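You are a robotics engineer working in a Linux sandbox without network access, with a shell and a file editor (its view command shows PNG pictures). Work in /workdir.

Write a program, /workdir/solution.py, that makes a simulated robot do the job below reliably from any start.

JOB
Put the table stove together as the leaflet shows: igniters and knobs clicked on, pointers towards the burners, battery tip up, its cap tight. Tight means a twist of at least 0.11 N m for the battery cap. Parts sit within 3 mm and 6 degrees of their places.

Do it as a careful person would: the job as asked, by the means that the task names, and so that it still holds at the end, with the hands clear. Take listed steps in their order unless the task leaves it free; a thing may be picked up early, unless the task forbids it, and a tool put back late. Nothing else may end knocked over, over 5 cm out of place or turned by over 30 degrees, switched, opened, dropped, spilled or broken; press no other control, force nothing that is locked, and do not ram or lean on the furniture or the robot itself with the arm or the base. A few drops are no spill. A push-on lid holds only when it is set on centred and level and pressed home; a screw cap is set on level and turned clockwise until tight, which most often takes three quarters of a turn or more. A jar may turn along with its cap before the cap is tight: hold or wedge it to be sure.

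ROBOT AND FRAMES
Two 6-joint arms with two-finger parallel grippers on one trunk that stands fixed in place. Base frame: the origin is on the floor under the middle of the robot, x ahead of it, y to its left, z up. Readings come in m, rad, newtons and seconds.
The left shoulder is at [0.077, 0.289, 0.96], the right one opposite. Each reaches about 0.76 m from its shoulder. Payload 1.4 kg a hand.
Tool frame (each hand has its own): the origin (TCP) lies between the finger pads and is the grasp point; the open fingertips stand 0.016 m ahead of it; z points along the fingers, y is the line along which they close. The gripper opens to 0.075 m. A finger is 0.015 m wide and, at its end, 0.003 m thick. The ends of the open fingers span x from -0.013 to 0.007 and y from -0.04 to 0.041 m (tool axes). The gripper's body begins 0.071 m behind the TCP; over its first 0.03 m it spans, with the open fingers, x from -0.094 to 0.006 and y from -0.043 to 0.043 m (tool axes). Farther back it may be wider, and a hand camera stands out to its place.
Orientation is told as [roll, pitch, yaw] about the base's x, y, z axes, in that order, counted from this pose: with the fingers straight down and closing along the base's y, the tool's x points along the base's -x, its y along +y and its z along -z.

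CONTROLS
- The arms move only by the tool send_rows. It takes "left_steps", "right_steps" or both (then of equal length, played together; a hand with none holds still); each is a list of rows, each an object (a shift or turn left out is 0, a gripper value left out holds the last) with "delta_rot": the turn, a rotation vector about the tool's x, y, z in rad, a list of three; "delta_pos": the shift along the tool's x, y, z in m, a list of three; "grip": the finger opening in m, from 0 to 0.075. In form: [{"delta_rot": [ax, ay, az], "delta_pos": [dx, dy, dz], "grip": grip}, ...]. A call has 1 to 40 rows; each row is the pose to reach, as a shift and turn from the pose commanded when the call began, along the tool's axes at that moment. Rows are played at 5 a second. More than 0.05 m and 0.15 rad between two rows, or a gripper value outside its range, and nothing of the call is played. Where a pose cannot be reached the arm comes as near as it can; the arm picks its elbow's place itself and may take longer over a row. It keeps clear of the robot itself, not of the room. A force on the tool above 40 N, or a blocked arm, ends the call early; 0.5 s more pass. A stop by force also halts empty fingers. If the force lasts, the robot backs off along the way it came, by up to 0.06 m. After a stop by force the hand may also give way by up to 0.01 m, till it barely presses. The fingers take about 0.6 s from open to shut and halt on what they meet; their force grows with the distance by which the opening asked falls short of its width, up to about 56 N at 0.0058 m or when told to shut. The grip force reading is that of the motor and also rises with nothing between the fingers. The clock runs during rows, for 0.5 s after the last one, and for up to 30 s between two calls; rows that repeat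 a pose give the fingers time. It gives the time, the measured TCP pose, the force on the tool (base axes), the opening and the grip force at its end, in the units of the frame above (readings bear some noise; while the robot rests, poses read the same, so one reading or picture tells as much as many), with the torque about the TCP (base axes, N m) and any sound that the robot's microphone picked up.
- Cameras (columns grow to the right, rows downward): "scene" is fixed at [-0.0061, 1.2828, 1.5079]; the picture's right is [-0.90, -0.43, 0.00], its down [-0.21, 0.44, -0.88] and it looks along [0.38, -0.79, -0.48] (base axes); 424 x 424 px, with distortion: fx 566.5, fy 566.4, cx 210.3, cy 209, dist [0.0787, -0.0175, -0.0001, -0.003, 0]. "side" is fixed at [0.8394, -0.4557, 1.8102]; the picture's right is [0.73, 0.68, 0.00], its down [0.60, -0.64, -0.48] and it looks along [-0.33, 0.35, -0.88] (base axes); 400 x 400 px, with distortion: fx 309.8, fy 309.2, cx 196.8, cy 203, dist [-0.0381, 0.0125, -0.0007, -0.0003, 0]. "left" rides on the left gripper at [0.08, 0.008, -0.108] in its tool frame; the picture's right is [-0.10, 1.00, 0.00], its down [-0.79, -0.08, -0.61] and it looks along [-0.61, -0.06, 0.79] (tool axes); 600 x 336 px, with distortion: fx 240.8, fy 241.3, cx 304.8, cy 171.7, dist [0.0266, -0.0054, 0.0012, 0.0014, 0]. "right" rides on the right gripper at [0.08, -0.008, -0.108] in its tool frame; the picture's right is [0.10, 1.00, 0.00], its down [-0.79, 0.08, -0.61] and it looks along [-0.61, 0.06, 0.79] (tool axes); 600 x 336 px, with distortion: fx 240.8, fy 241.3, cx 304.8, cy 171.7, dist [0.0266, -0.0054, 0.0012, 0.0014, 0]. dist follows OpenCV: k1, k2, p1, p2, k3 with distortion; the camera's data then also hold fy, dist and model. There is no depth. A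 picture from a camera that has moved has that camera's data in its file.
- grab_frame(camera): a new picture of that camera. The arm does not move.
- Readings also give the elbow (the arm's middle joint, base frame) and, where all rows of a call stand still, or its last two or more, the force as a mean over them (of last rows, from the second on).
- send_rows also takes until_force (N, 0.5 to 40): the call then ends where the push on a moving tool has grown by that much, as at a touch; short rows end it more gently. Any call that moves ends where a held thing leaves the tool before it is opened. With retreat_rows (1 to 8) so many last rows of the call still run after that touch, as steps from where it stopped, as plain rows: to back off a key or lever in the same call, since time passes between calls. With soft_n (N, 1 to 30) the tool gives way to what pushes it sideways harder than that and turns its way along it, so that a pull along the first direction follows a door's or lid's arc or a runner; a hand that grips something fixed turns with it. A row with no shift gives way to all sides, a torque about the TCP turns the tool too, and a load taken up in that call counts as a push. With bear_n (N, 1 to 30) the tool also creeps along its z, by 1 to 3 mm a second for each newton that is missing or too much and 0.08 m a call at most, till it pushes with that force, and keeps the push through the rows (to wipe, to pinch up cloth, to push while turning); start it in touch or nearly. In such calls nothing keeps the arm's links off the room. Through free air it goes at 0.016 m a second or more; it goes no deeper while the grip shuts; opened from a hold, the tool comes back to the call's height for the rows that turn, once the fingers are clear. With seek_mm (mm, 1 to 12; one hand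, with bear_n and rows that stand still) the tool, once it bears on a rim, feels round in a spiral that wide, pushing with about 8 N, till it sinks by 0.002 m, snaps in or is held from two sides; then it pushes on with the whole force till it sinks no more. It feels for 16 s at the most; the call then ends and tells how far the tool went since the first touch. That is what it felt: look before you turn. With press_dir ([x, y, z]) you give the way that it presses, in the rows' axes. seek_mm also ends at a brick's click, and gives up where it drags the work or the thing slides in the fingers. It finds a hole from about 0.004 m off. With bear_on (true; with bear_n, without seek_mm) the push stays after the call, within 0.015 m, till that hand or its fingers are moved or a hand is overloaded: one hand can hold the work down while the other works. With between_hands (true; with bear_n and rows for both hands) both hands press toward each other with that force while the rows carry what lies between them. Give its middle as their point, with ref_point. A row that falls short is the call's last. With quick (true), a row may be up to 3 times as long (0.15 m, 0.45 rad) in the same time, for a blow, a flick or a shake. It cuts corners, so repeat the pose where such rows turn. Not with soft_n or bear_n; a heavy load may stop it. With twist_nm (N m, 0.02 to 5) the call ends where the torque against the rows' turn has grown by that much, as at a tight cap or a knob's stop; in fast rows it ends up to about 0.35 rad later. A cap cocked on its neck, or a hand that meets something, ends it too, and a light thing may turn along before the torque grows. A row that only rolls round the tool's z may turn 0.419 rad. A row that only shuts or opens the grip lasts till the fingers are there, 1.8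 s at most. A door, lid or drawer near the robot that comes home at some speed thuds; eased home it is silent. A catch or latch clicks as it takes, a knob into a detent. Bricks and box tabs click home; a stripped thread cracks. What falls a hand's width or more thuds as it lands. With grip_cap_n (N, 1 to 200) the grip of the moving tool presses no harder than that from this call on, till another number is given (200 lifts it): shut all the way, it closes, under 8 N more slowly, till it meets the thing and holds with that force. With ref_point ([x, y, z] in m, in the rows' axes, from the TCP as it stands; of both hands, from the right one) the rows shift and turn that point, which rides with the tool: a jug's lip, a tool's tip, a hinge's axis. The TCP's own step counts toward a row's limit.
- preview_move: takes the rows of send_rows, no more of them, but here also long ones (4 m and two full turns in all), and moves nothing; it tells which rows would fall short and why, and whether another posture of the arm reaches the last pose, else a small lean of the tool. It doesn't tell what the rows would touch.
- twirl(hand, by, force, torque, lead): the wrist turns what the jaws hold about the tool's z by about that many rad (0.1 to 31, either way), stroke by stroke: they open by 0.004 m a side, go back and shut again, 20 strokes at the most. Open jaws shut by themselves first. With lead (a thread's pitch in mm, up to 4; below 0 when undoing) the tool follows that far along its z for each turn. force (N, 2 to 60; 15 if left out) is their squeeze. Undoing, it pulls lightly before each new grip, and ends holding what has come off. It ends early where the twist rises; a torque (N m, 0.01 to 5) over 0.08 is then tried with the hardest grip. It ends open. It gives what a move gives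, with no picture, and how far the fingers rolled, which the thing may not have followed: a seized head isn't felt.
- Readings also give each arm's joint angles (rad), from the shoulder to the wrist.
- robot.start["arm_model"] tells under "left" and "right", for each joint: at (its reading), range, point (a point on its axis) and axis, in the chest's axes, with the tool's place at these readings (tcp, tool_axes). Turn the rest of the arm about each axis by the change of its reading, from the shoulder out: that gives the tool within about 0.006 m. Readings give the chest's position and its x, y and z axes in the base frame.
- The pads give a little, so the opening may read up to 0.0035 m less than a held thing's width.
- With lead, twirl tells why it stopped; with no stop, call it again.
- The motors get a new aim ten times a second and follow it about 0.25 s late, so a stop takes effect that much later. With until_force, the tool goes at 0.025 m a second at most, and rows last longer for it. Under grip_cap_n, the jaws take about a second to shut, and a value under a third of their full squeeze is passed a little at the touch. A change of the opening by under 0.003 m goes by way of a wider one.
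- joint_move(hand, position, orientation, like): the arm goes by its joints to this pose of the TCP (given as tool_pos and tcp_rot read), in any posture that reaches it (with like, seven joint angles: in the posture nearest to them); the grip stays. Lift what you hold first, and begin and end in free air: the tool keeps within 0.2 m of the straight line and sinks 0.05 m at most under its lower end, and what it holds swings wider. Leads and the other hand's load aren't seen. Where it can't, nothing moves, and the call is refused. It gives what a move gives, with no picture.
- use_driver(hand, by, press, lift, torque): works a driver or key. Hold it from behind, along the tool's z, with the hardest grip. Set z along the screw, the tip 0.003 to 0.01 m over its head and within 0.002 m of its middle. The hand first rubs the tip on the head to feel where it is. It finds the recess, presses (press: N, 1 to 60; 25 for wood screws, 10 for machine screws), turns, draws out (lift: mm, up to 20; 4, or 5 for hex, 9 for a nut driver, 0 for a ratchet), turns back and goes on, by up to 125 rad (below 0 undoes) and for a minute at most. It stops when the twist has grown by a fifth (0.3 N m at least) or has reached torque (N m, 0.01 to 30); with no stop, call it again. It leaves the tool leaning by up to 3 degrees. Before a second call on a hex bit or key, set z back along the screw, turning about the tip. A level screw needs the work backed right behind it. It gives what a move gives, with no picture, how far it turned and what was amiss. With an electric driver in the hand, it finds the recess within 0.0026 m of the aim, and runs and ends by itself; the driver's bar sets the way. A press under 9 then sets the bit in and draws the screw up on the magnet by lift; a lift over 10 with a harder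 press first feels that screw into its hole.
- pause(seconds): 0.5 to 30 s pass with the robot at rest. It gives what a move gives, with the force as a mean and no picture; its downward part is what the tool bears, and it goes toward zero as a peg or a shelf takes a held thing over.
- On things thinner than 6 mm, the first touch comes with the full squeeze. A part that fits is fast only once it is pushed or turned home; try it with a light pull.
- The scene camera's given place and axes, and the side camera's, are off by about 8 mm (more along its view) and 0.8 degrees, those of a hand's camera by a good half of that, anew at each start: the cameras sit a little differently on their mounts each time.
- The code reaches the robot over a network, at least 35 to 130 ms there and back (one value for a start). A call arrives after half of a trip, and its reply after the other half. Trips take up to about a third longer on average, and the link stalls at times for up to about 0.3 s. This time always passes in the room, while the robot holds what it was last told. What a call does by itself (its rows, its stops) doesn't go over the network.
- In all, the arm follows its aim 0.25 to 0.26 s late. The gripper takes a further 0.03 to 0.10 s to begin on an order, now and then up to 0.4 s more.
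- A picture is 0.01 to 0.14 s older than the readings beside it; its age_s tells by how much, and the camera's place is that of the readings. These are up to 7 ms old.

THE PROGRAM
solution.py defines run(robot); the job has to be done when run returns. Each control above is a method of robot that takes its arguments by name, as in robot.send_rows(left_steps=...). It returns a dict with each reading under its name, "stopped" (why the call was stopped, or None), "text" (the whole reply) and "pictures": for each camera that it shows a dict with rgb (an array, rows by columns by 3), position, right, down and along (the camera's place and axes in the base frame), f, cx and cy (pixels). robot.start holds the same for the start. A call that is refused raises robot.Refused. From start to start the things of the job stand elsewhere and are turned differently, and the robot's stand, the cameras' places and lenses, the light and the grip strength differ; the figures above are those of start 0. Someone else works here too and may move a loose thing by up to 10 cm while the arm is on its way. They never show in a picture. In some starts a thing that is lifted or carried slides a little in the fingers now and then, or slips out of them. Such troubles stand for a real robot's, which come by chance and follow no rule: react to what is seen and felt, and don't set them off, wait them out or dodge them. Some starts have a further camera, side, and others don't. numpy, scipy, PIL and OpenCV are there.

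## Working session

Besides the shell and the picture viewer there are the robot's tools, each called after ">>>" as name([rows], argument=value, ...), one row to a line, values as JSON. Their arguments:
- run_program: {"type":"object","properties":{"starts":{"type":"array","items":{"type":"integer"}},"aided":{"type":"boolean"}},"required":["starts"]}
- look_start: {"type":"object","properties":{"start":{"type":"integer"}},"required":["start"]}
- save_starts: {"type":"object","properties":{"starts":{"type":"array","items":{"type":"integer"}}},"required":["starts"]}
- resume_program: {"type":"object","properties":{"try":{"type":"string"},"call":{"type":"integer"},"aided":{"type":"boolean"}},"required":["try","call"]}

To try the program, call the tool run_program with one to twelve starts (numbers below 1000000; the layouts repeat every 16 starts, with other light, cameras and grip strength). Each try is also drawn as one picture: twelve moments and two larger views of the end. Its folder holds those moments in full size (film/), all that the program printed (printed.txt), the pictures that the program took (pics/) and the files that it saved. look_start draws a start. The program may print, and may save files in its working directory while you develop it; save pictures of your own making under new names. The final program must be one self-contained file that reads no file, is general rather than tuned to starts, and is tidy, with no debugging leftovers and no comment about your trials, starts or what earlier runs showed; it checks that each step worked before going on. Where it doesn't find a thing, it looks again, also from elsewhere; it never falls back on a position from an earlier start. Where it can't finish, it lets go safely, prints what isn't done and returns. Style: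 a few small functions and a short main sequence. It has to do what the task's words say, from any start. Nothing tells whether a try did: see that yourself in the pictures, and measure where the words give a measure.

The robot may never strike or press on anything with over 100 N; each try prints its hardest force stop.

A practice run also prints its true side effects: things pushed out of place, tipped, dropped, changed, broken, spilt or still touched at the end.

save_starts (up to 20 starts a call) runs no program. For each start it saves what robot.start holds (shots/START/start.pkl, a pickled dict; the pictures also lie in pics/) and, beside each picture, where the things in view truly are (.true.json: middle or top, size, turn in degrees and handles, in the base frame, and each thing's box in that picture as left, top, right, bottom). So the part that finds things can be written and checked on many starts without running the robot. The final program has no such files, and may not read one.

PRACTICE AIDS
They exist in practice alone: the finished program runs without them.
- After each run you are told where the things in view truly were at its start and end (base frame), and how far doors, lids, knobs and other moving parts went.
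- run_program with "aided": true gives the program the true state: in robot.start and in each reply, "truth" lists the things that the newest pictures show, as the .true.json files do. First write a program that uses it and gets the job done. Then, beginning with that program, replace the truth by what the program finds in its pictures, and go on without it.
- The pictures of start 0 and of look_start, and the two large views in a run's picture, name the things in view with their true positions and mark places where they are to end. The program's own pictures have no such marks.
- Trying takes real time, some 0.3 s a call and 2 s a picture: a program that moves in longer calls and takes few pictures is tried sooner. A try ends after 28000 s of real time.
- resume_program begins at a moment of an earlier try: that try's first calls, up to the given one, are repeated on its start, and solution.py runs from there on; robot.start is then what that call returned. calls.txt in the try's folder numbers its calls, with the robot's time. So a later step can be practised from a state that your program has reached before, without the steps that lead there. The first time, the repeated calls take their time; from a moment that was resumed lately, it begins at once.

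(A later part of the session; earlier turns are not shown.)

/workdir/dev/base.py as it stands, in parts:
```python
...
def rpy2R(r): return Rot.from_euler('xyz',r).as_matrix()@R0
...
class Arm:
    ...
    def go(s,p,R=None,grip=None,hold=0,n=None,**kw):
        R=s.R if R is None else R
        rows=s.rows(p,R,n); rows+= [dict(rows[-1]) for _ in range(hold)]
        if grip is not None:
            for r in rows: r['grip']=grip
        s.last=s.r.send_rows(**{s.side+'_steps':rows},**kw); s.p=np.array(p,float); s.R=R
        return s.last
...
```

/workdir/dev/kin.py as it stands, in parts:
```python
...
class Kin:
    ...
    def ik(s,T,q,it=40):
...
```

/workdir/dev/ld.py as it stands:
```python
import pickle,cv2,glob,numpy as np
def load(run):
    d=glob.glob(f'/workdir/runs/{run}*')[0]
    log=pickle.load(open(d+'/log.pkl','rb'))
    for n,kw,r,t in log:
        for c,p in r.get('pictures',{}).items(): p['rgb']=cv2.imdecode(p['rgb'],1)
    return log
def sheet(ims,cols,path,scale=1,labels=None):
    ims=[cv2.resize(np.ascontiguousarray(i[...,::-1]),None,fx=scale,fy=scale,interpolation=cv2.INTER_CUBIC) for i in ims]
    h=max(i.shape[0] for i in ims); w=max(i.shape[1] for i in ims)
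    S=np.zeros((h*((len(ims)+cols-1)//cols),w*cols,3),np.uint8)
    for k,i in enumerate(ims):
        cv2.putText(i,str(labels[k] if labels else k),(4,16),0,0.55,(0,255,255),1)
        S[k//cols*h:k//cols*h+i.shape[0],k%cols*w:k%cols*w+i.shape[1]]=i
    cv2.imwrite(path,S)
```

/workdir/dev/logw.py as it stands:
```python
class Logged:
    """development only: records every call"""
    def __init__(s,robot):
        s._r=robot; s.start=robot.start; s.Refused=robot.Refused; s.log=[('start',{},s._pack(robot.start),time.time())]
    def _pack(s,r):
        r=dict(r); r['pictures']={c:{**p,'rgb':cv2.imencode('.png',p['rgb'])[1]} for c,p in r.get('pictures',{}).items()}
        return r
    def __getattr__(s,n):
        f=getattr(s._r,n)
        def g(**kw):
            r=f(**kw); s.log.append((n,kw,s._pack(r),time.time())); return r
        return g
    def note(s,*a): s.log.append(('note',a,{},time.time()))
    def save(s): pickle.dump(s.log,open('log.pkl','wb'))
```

>>> run_program(starts=[15,31,47])

```text
start 15: the program ran to its end; ended at 53 s after 50 calls; force stops 0; side effects: none; picture: runs/004_start15/film.png
truly, at the start (base frame, m): table stove body middle [0.474, -0.07, 0.788], turned -90.0 degrees; large spill ring middle [0.553, 0.22, 0.756], turned -90.0 degrees; large burner base middle [0.428, 0.18, 0.761], turned -90.0 degrees; large flame ring middle [0.39, 0.26, 0.756], turned -63.0 degrees; large burner cap middle [0.319, 0.362, 0.757], turned 129.0 degrees; large pan support middle [0.536, 0.413, 0.778], turned 157.0 degrees; knob collar middle [0.289, 0.145, 0.754], turned 38.0 degrees; small spill ring middle [0.53, -0.333, 0.756], turned 92.0 degrees; small burner base middle [0.421, -0.512, 0.761], turned 111.0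 degrees; small flame ring middle [0.403, -0.437, 0.756], turned 136.0 degrees; small burner cap middle [0.311, -0.548, 0.757], turned -154.0 degrees; small pan support middle [0.538, -0.515, 0.778], turned -90.0 degrees; knob collar middle [0.4, -0.325, 0.754], turned 76.0 degrees; battery middle [0.318, -0.276, 0.775], turned 60.0 degrees; igniter middle [0.328, -0.147, 0.762], turned -56.0 degrees; control knob middle [0.651, 0.273, 0.751], turned -85.0 degrees
truly, at the end (base frame, m): table stove body middle [0.474, -0.07, 0.788], turned -90.0 degrees; large spill ring middle [0.553, 0.22, 0.756], turned -90.0 degrees; large burner base middle [0.428, 0.18, 0.761], turned -90.0 degrees; large flame ring middle [0.39, 0.26, 0.756], turned -63.0 degrees; large burner cap middle [0.319, 0.362, 0.757], turned 129.0 degrees; large pan support middle [0.536, 0.413, 0.778], turned 157.0 degrees; knob collar middle [0.289, 0.145, 0.754], turned 38.0 degrees; small spill ring middle [0.53, -0.333, 0.756], turned 92.0 degrees; small burner base middle [0.421, -0.512, 0.761], turned 111.0 degrees; small flame ring middle [0.403, -0.437, 0.756], turned 136.0 degrees; small burner cap middle [0.311, -0.548, 0.757], turned -154.0 degrees; small pan support middle [0.538, -0.515, 0.778], turned -90.0 degrees; knob collar middle [0.4, -0.325, 0.754], turned 76.0 degrees; battery middle [0.318, -0.276, 0.775], turned 60.0 degrees; igniter middle [0.328, -0.147, 0.762], turned -56.0 degrees; control knob middle [0.651, 0.273, 0.751], turned -85.0 degrees

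start 31: the program ran to its end; ended at 48 s after 50 calls; force stops 1, the hardest at 40 N; side effects: none; picture: runs/004_start31/film.png
truly, at the start (base frame, m): table stove body middle [0.474, -0.07, 0.788], turned -90.0 degrees; large spill ring middle [0.553, 0.22, 0.756], turned -90.0 degrees; large burner base middle [0.428, 0.18, 0.761], turned -90.0 degrees; large flame ring middle [0.39, 0.26, 0.756], turned -63.0 degrees; large burner cap middle [0.319, 0.362, 0.757], turned 129.0 degrees; large pan support middle [0.536, 0.413, 0.778], turned 157.0 degrees; knob collar middle [0.289, 0.145, 0.754], turned 38.0 degrees; small spill ring middle [0.53, -0.333, 0.756], turned 92.0 degrees; small burner base middle [0.421, -0.512, 0.761], turned 111.0 degrees; small flame ring middle [0.403, -0.437, 0.756], turned 136.0 degrees; small burner cap middle [0.311, -0.548, 0.757], turned -154.0 degrees; small pan support middle [0.538, -0.515, 0.778], turned -90.0 degrees; knob collar middle [0.4, -0.325, 0.754], turned 76.0 degrees; battery middle [0.318, -0.276, 0.775], turned 60.0 degrees; igniter middle [0.328, -0.147, 0.762], turned -56.0 degrees; control knob middle [0.651, 0.273, 0.751], turned -85.0 degrees
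truly, at the end (base frame, m): table stove body middle [0.474, -0.07, 0.788], turned -90.0 degrees; large spill ring middle [0.553, 0.22, 0.756], turned -90.0 degrees; large burner base middle [0.428, 0.18, 0.761], turned -90.0 degrees; large flame ring middle [0.39, 0.26, 0.756], turned -63.0 degrees; large burner cap middle [0.319, 0.362, 0.757], turned 129.0 degrees; large pan support middle [0.536, 0.413, 0.778], turned 157.0 degrees; knob collar middle [0.289, 0.145, 0.754], turned 38.0 degrees; small spill ring middle [0.53, -0.333, 0.756], turned 92.0 degrees; small burner base middle [0.421, -0.512, 0.761], turned 111.0 degrees; small flame ring middle [0.403, -0.437, 0.756], turned 136.0 degrees; small burner cap middle [0.311, -0.548, 0.757], turned -154.0 degrees; small pan support middle [0.538, -0.515, 0.778], turned -90.0 degrees; knob collar middle [0.4, -0.325, 0.754], turned 76.0 degrees; battery middle [0.318, -0.276, 0.775], turned 60.0 degrees; igniter middle [0.328, -0.147, 0.762], turned -56.0 degrees; control knob middle [0.651, 0.273, 0.751], turned -85.0 degrees

start 47: the program ran to its end; ended at 58 s after 59 calls; force stops 0; side effects: none; picture: runs/004_start47/film.png
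truly, at the start (base frame, m): table stove body middle [0.474, -0.07, 0.788], turned -90.0 degrees; large spill ring middle [0.553, 0.22, 0.756], turned -90.0 degrees; large burner base middle [0.428, 0.18, 0.761], turned -90.0 degrees; large flame ring middle [0.39, 0.26, 0.756], turned -63.0 degrees; large burner cap middle [0.319, 0.362, 0.757], turned 129.0 degrees; large pan support middle [0.536, 0.413, 0.778], turned 157.0 degrees; knob collar middle [0.289, 0.145, 0.754], turned 38.0 degrees; small spill ring middle [0.53, -0.333, 0.756], turned 92.0 degrees; small burner base middle [0.421, -0.512, 0.761], turned 111.0 degrees; small flame ring middle [0.403, -0.437, 0.756], turned 136.0 degrees; small burner cap middle [0.311, -0.548, 0.757], turned -154.0 degrees; small pan support middle [0.538, -0.515, 0.778], turned -90.0 degrees; knob collar middle [0.4, -0.325, 0.754], turned 76.0 degrees; battery middle [0.318, -0.276, 0.775], turned 60.0 degrees; igniter middle [0.328, -0.147, 0.762], turned -56.0 degrees; control knob middle [0.651, 0.273, 0.751], turned -85.0 degrees
truly, at the end (base frame, m): table stove body middle [0.474, -0.07, 0.788], turned -90.0 degrees; large spill ring middle [0.553, 0.22, 0.756], turned -90.0 degrees; large burner base middle [0.428, 0.18, 0.761], turned -90.0 degrees; large flame ring middle [0.39, 0.26, 0.756], turned -63.0 degrees; large burner cap middle [0.319, 0.362, 0.757], turned 129.0 degrees; large pan support middle [0.536, 0.413, 0.778], turned 157.0 degrees; knob collar middle [0.289, 0.145, 0.754], turned 38.0 degrees; small spill ring middle [0.53, -0.333, 0.756], turned 92.0 degrees; small burner base middle [0.421, -0.512, 0.761], turned 111.0 degrees; small flame ring middle [0.403, -0.437, 0.756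], turned 136.0 degrees; small burner cap middle [0.311, -0.548, 0.757], turned -154.0 degrees; small pan support middle [0.538, -0.515, 0.778], turned -90.0 degrees; knob collar middle [0.4, -0.325, 0.754], turned 76.0 degrees; battery middle [0.318, -0.276, 0.775], turned 60.0 degrees; control knob middle [0.651, 0.273, 0.751], turned -85.0 degrees; igniter middle [0.246, -0.097, 0.752], turned -90.0 degrees
```

```bash
cd /workdir && cat > dev/sh.py <<'EOF'
import sys; sys.path.insert(0,'dev')
from ld import *
def pics(run):
    out=[];name=''
    for n,kw,r,t in load(run)[1:]:
        if n=='note': name=kw[0]
        for c,p in r.get('pictures',{}).items(): out.append((name,p))
    return out
if __name__=='__main__':
    P=pics(sys.argv[1]); a,b=(int(sys.argv[2]),int(sys.argv[3])) if len(sys.argv)>2 else (0,99)
    sheet([p['rgb'] for n,p in P[a:b]],3,'v/a.png',1,[f'{i+a} {n}' for i,(n,p) in enumerate(P[a:b])])
EOF
python3 dev/sh.py 004_start15; cp v/a.png v/b.png; python3 dev/sh.py 004_start31; cp v/a.png v/c.png; python3 dev/sh.py 004_start47
```

```text
(no output)
```

View /workdir/v/b.png

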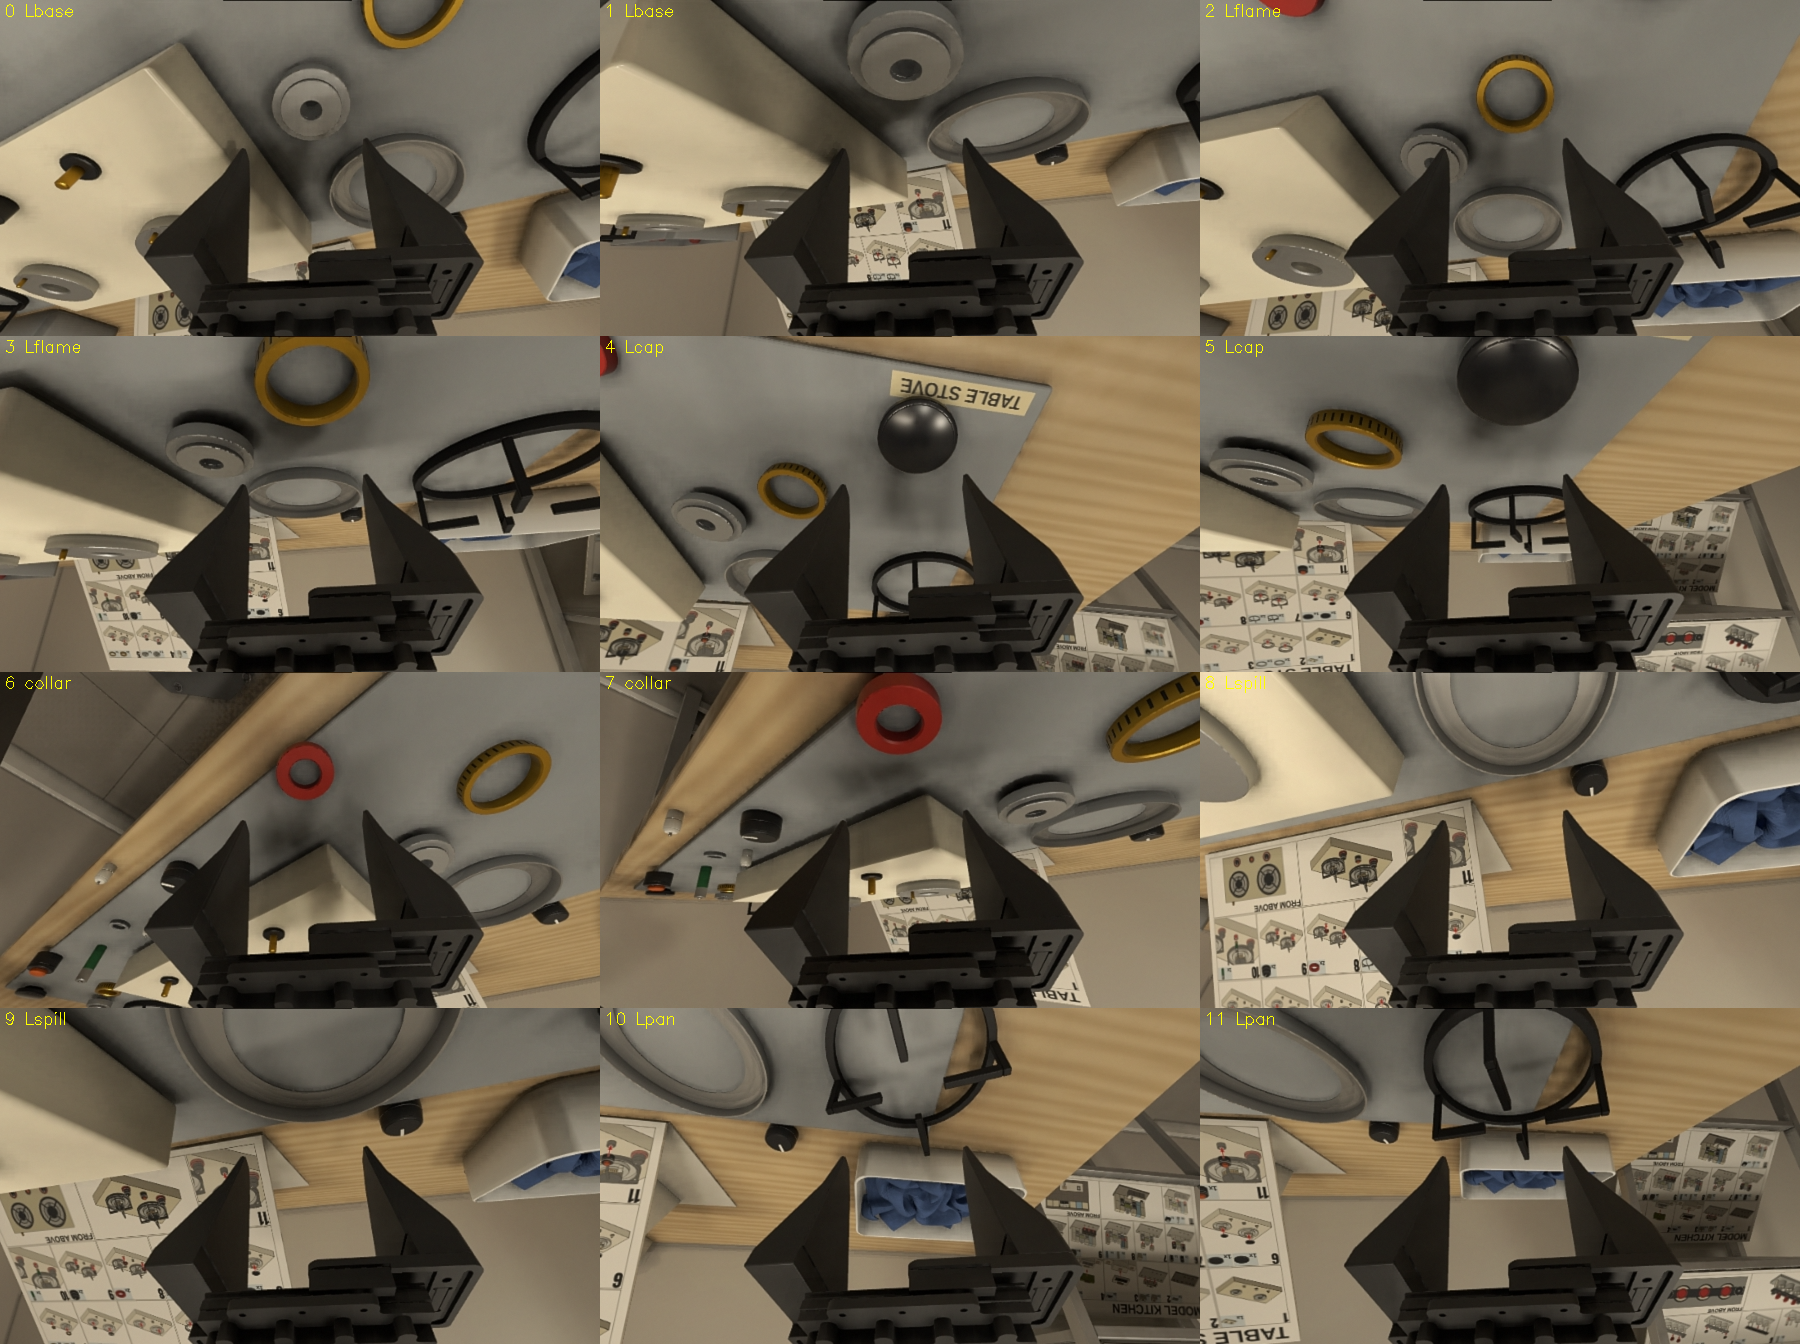

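View /workdir/v/a.png

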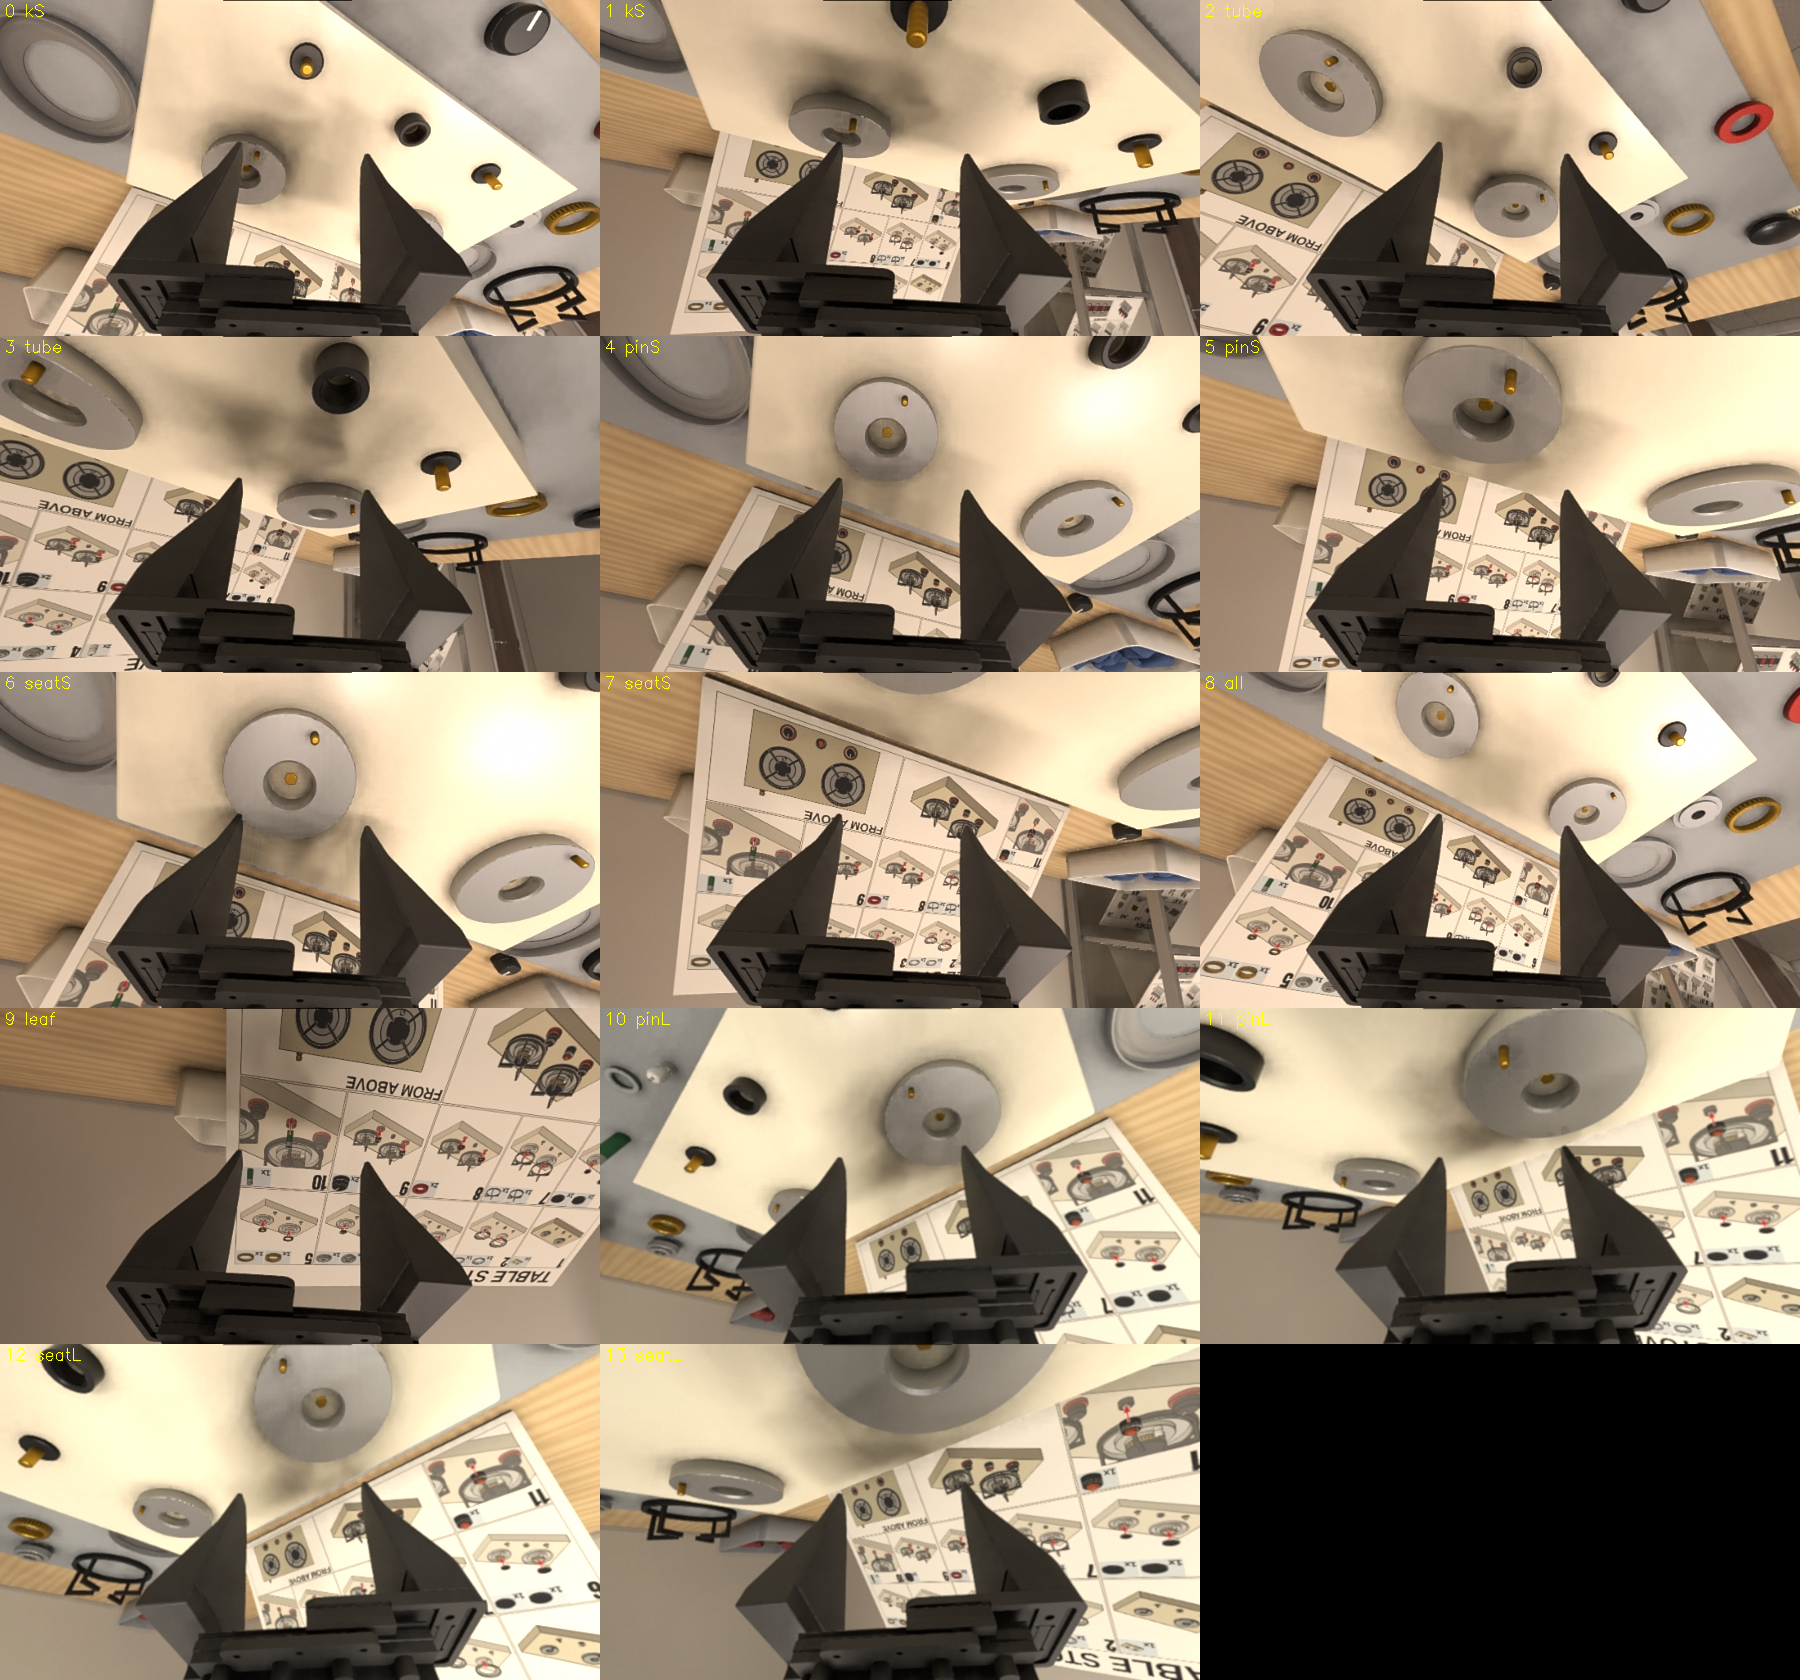

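```bash
cd /workdir && cat > dev/t.py <<'EOF'
import sys; sys.path.insert(0,'dev')
from ld import *; from sh import pics; from base import *
np.set_printoptions(linewidth=200,suppress=True,precision=4)
for i,(n,kw,r,t) in enumerate(load('004_start31')):
    if r.get('stopped'): print(i,r['stopped'],r['right_tool_pos'],r['right_tcp_rot'],r['right_ft_force'],r['text'][:300])
for s in range(16):
    st=pickle.load(open(f'shots/{s}/start.pkl','rb'))
    for side in ['left']:
        p=st['pictures'][side]; R=rpy2R(st[side+'_tcp_rot'])
        print(s,side,p['rgb'].shape,R.T@(p['position']-st[side+'_tool_pos']),(R.T@p['along']).round(2),(R.T@p['right']).round(2),p['f'],p['cx'],p['cy'],p['dist'][:2],st['chest position'][2],list(st['pictures']))
EOF
python3 dev/t.py
```

```text
40 stopped in row 4 (right hand): the force on the tool passed its limit at 40 N (the readings are from after the stop); the commanded pose is now the measured one [0.3541, -0.1243, 0.8459] [-0.007, -0.599, 0.511] [-1.8, 1.5, 3.7] time: 33.2
left_tool_pos: [0.2492, 0.4456, 0.9486]
left_tcp_rot: [-0.009, 0.038, 0.021]
left_ft_force: [-0.1, -0.6, 0.0]
left_mean force: [3.22, 2.64, 1.18]
left_moment: [0.02, 0.02, -0.01]
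left_finger_gap: 0.0753
left_grasp_force: 0.0
left_joint angles: [-0.553, 0.056, 0.0, 1.901, 1.223, 1.583, -0.
0 left (336, 600, 3) [ 0.0809  0.0074 -0.1079] [-0.61 -0.06  0.79] [-0.1  1.  -0. ] 240.8 304.8 171.7 [ 0.0266 -0.0054] 0.9599 ['scene', 'right', 'left', 'side']
1 left (336, 600, 3) [ 0.0796  0.0094 -0.108 ] [-0.61 -0.06  0.79] [-0.1  1.  -0. ] 240.8 304.8 171.7 [ 0.0266 -0.0054] 0.96 ['scene', 'right', 'left', 'side']
2 left (336, 600, 3) [ 0.0805  0.0059 -0.108 ] [-0.61 -0.06  0.79] [-0.1  1.  -0. ] 240.8 304.8 171.7 [ 0.0266 -0.0054] 0.9601 ['scene', 'right', 'left', 'side']
3 left (336, 600, 3) [ 0.0801  0.0095 -0.1079] [-0.61 -0.06  0.79] [-0.1  1.   0. ] 240.8 304.8 171.7 [ 0.0266 -0.0054] 0.9602 ['scene', 'right', 'left', 'side']
4 left (336, 600, 3) [ 0.0788  0.007  -0.1077] [-0.61 -0.06  0.79] [-0.1  1.  -0. ] 240.8 304.8 171.7 [ 0.0266 -0.0054] 0.9601 ['scene', 'right', 'left', 'side']
5 left (336, 600, 3) [ 0.0805  0.0089 -0.108 ] [-0.61 -0.06  0.79] [-0.1  1.   0. ] 240.8 304.8 171.7 [ 0.0266 -0.0054] 0.9599 ['scene', 'right', 'left', 'side']
6 left (336, 600, 3) [ 0.0813  0.0065 -0.1081] [-0.61 -0.06  0.79] [-0.1  1.  -0. ] 240.8 304.8 171.7 [ 0.0266 -0.0054] 0.9601 ['scene', 'right', 'left', 'side']
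7 left (336, 600, 3) [ 0.0793  0.0067 -0.1079] [-0.61 -0.06  0.79] [-0.1  1.  -0. ] 240.8 304.8 171.7 [ 0.0266 -0.0054] 0.96 ['scene', 'right', 'left', 'side']
8 left (336, 600, 3) [ 0.079   0.0089 -0.1076] [-0.61 -0.06  0.79] [-0.1  1.  -0. ] 240.8 304.8 171.7 [ 0.0266 -0.0054] 0.9601 ['scene', 'right', 'left', 'side']
9 left (336, 600, 3) [ 0.0783  0.0081 -0.1076] [-0.61 -0.06  0.79] [-0.1  1.   0. ] 240.8 304.8 171.7 [ 0.0266 -0.0054] 0.9598 ['scene', 'right', 'left', 'side']
10 left (336, 600, 3) [ 0.0804  0.0068 -0.1079] [-0.61 -0.06  0.79] [-0.1  1.   0. ] 240.8 304.8 171.7 [ 0.0266 -0.0054] 0.9601 ['scene', 'right', 'left', 'side']
11 left (336, 600, 3) [ 0.0785  0.0071 -0.1077] [-0.61 -0.06  0.79] [-0.1  1.   0. ] 240.8 304.8 171.7 [ 0.0266 -0.0054] 0.9601 ['scene', 'right', 'left', 'side']
12 left (336, 600, 3) [ 0.0803  0.0061 -0.108 ] [-0.61 -0.06  0.79] [-0.1  1.   0. ] 240.8 304.8 171.7 [ 0.0266 -0.0054] 0.96 ['scene', 'right', 'left', 'side']
13 left (336, 600, 3) [ 0.0812  0.0085 -0.1079] [-0.61 -0.06  0.79] [-0.1  1.  -0. ] 240.8 304.8 171.7 [ 0.0266 -0.0054] 0.9597 ['scene', 'right', 'left', 'side']
14 left (336, 600, 3) [ 0.0792  0.0083 -0.1075] [-0.61 -0.06  0.79] [-0.1  1.   0. ] 240.8 304.8 171.7 [ 0.0266 -0.0054] 0.9601 ['scene', 'right', 'left', 'side']
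15 left (336, 600, 3) [ 0.0788  0.0091 -0.1076] [-0.61 -0.06  0.79] [-0.1  1.   0. ] 240.8 304.8 171.7 [ 0.0266 -0.0054] 0.9601 ['scene', 'right', 'left', 'side']
```

View /workdir/v/c.png

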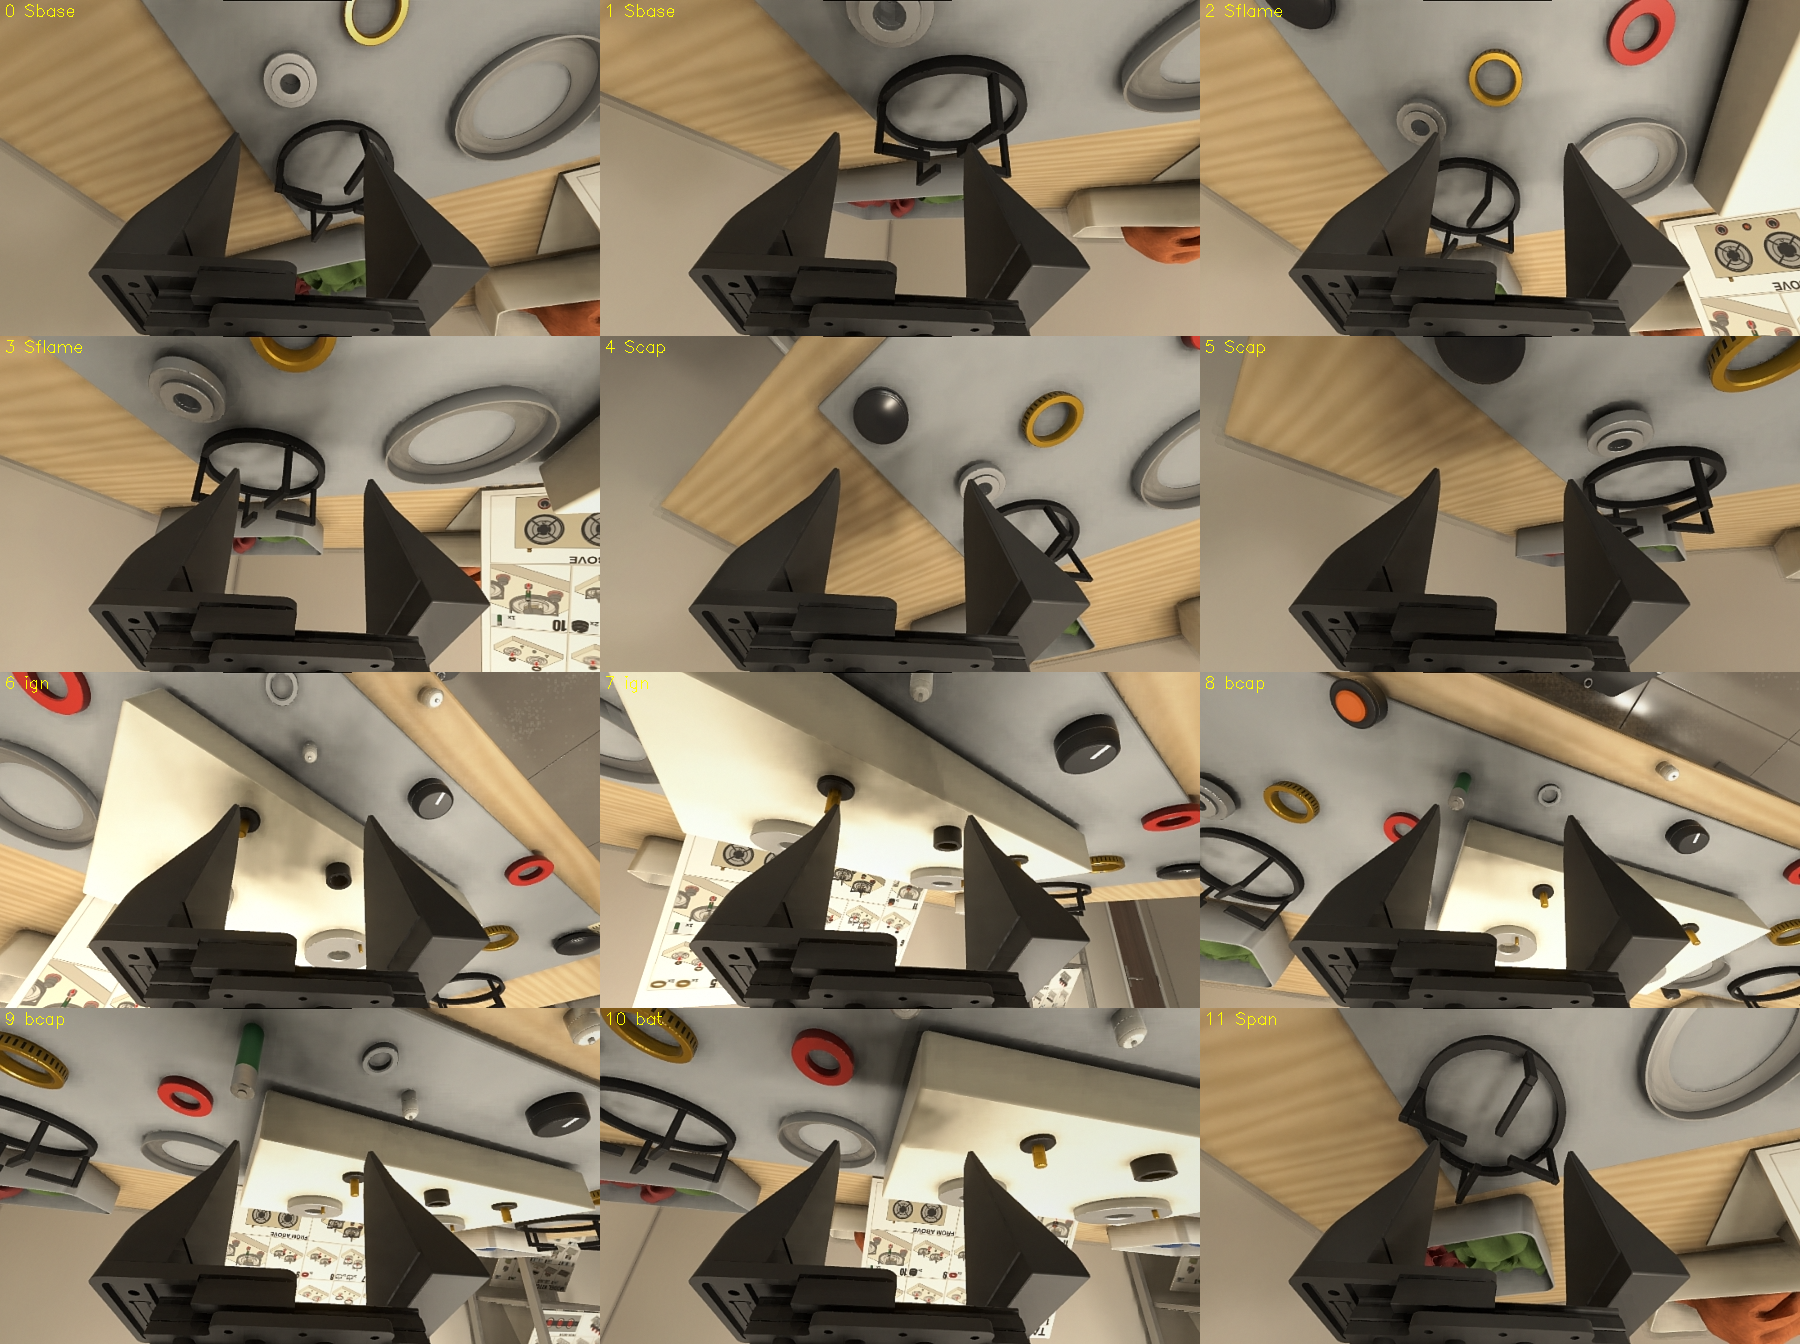

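```bash
cd /workdir && cat > dev/t.py <<'EOF'
import sys; sys.path.insert(0,'dev')
from ld import *; from sh import pics
A=pics('004_start15');B=pics('004_start31');C=pics('004_start47')
def crop(P,i,x,y,r=45):
    im=cv2.copyMakeBorder(P[i][1]['rgb'],100,100,100,100,0); x%=600;y%=336
    c=im[y+100-r:y+100+r,x+100-r:x+100+r][::-1,::-1]
    c=(255*(c/255.)**0.7).astype(np.uint8)
    return cv2.resize(c,(360,360),interpolation=cv2.INTER_CUBIC)
ims=[crop(A,1,905,45,62),crop(A,3,210,450,50),crop(A,5,1262,470,58),crop(A,5,1353,438,55),crop(A,5,1518,375,65),
crop(A,7,898,715,48),crop(A,7,760,825,28),crop(A,7,672,820,20),crop(B,9,245,1062,45),crop(B,10,1130,1030,25),
crop(B,7,1087,745,38),crop(B,8,1358,703,33),crop(C,1,918,25,32),crop(C,3,340,378,40),crop(C,5,1495,392,45),
crop(A,0,75,170,30),crop(C,1,1063,102,32),crop(B,1,1175,65,60),crop(A,1,1010,120,85),crop(C,9,292,1140,45)]
sheet(ims,5,'v/a.png')
EOF
python3 dev/t.py
```

```text
(no output)
```

View /workdir/v/a.png

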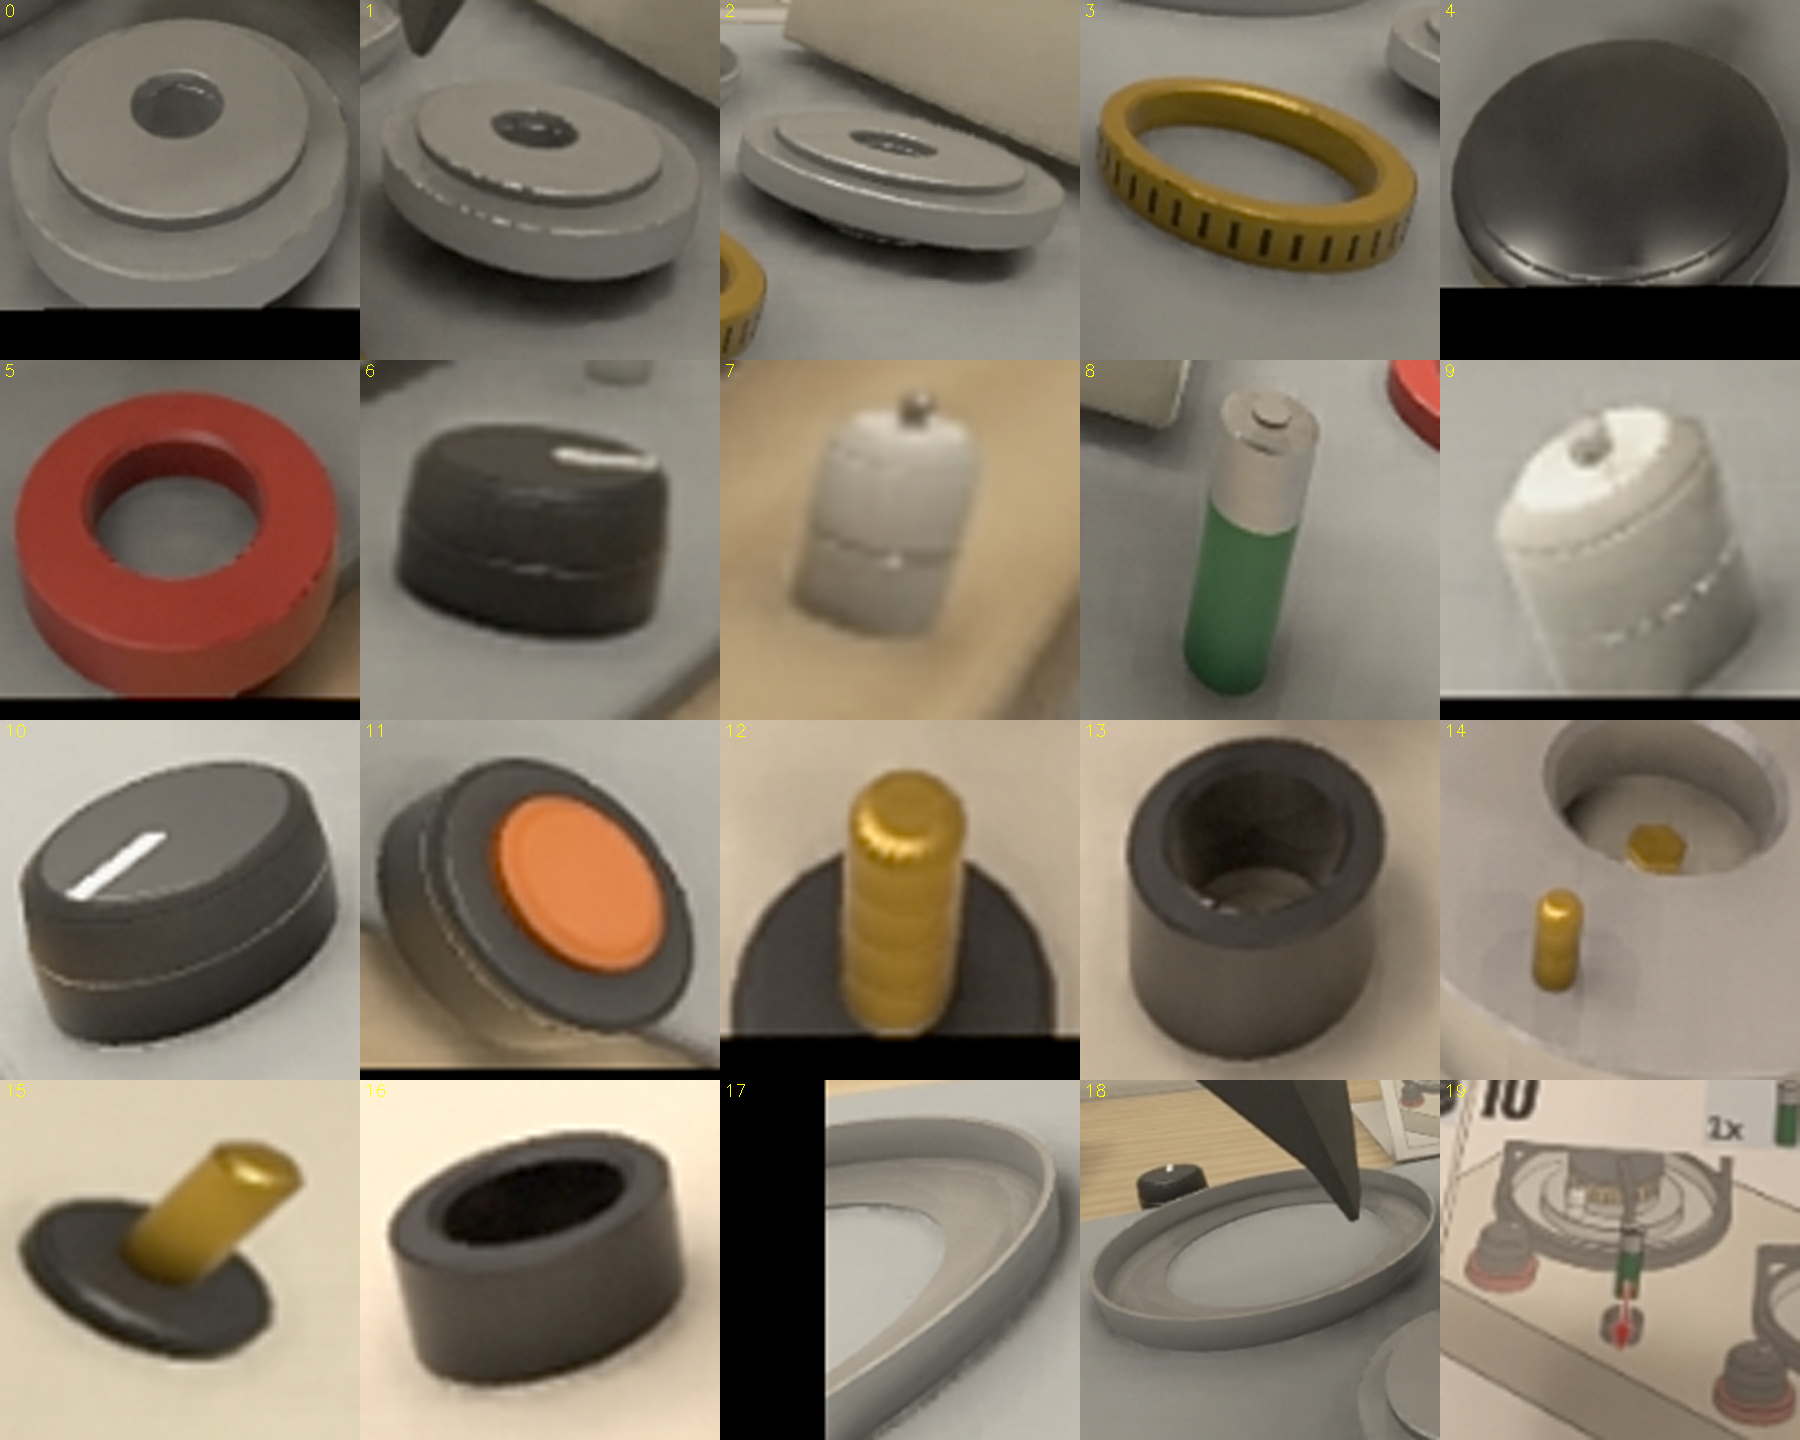

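```bash
cd /workdir && df -h . | tail -1; cat dev/base.py dev/kin.py dev/logw.py > solution.py; cat >> solution.py <<'EOF'
def run(robot):
    robot=Logged(robot)
    A={s:Arm(robot,s) for s in ('left','right')}; K={s:Kin(robot.start,s) for s in A}
    n=int(os.getcwd().split('start')[-1]); rng=np.random.default_rng(n)
    c=np.array({15:[0.465,-0.07,0.8],2:[0.465,-0.02,0.8],8:[0.515,0.03,0.8],5:[0.565,-0.02,0.8]}[n%16])
    base={'left':np.array([0.06,0.3,0]),'right':np.array([0.06,-0.3,0])}
    park={'left':[0.25,0.45,0.97],'right':[0.25,-0.45,0.97]}
    for s in A: A[s].go(park[s],rpy2R([0,0,0]))
    for s in A:
        a=A[s]; k=0
        while k<16:
            tgt=c+[rng.uniform(-0.08,0.04),rng.uniform(-0.1,0.1),0]
            d=tgt-base[s]; yaw=np.arctan2(d[1],d[0])+rng.uniform(-1,1)*(1.6 if k%2 else 0.4)
            R=rpy2R([rng.uniform(-0.15,0.15),np.radians(rng.uniform(-35,20)),yaw])
            p=tgt-R@np.array([-0.5,0,0.87])*rng.uniform(0.06,0.17)
            T=np.eye(4); T[:3,:3]=R; T[:3,3]=p
            q,ok=K[s].ik(T,np.array([0,0.5,1.2,1.2,1.57,0]))
            if not ok or p[2]<0.865 or p[0]>c[0]+0.07 or q[2]<0.3: continue
            a.go(a.p+[0,0,0.015]); a.go(p,R,hold=3); robot.note('stove',q); robot.grab_frame(camera=s); k+=1
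            if k in (4,8):
                for j in range(2):
                    p2=p+rng.uniform(-0.012,0.012,3)+[0,0,0.005]; a.go(p2,R,hold=3); robot.note('stove',q); robot.grab_frame(camera=s)
        a.go(a.p+[0,0,0.03]); a.go(park[s],rpy2R([0,0,0]))
    if n%16==15:
        for s,y in (('left',0.13),('right',-0.13)):
            A[s].go([0.4,y,1.05],rpy2R([0,-0.9,0]))
            for g in (0.075,0.05,0.025,0.0):
                A[s].go(A[s].p,grip=g,hold=4); robot.note('gap'); robot.grab_frame(camera=s)
        A['left'].go([0.36,0.08,0.93],rpy2R([0,0,0]),grip=0.04)
        A['right'].go([0.36,-0.06,0.97],rpy2R([0,-0.5,1.57]),grip=0.075,hold=2); robot.note('side'); robot.grab_frame(camera='right')
        A['left'].go([0.36,0.1,0.93],rpy2R([0,0,1.2]),hold=2); robot.note('side'); robot.grab_frame(camera='right')
    robot.save()
EOF
sed -i "s/def _pack(s,r):/def _pack(s,r):/" dev/logw.py
```

```text
/dev/vda        252G  1.5G   80G   2% /
```

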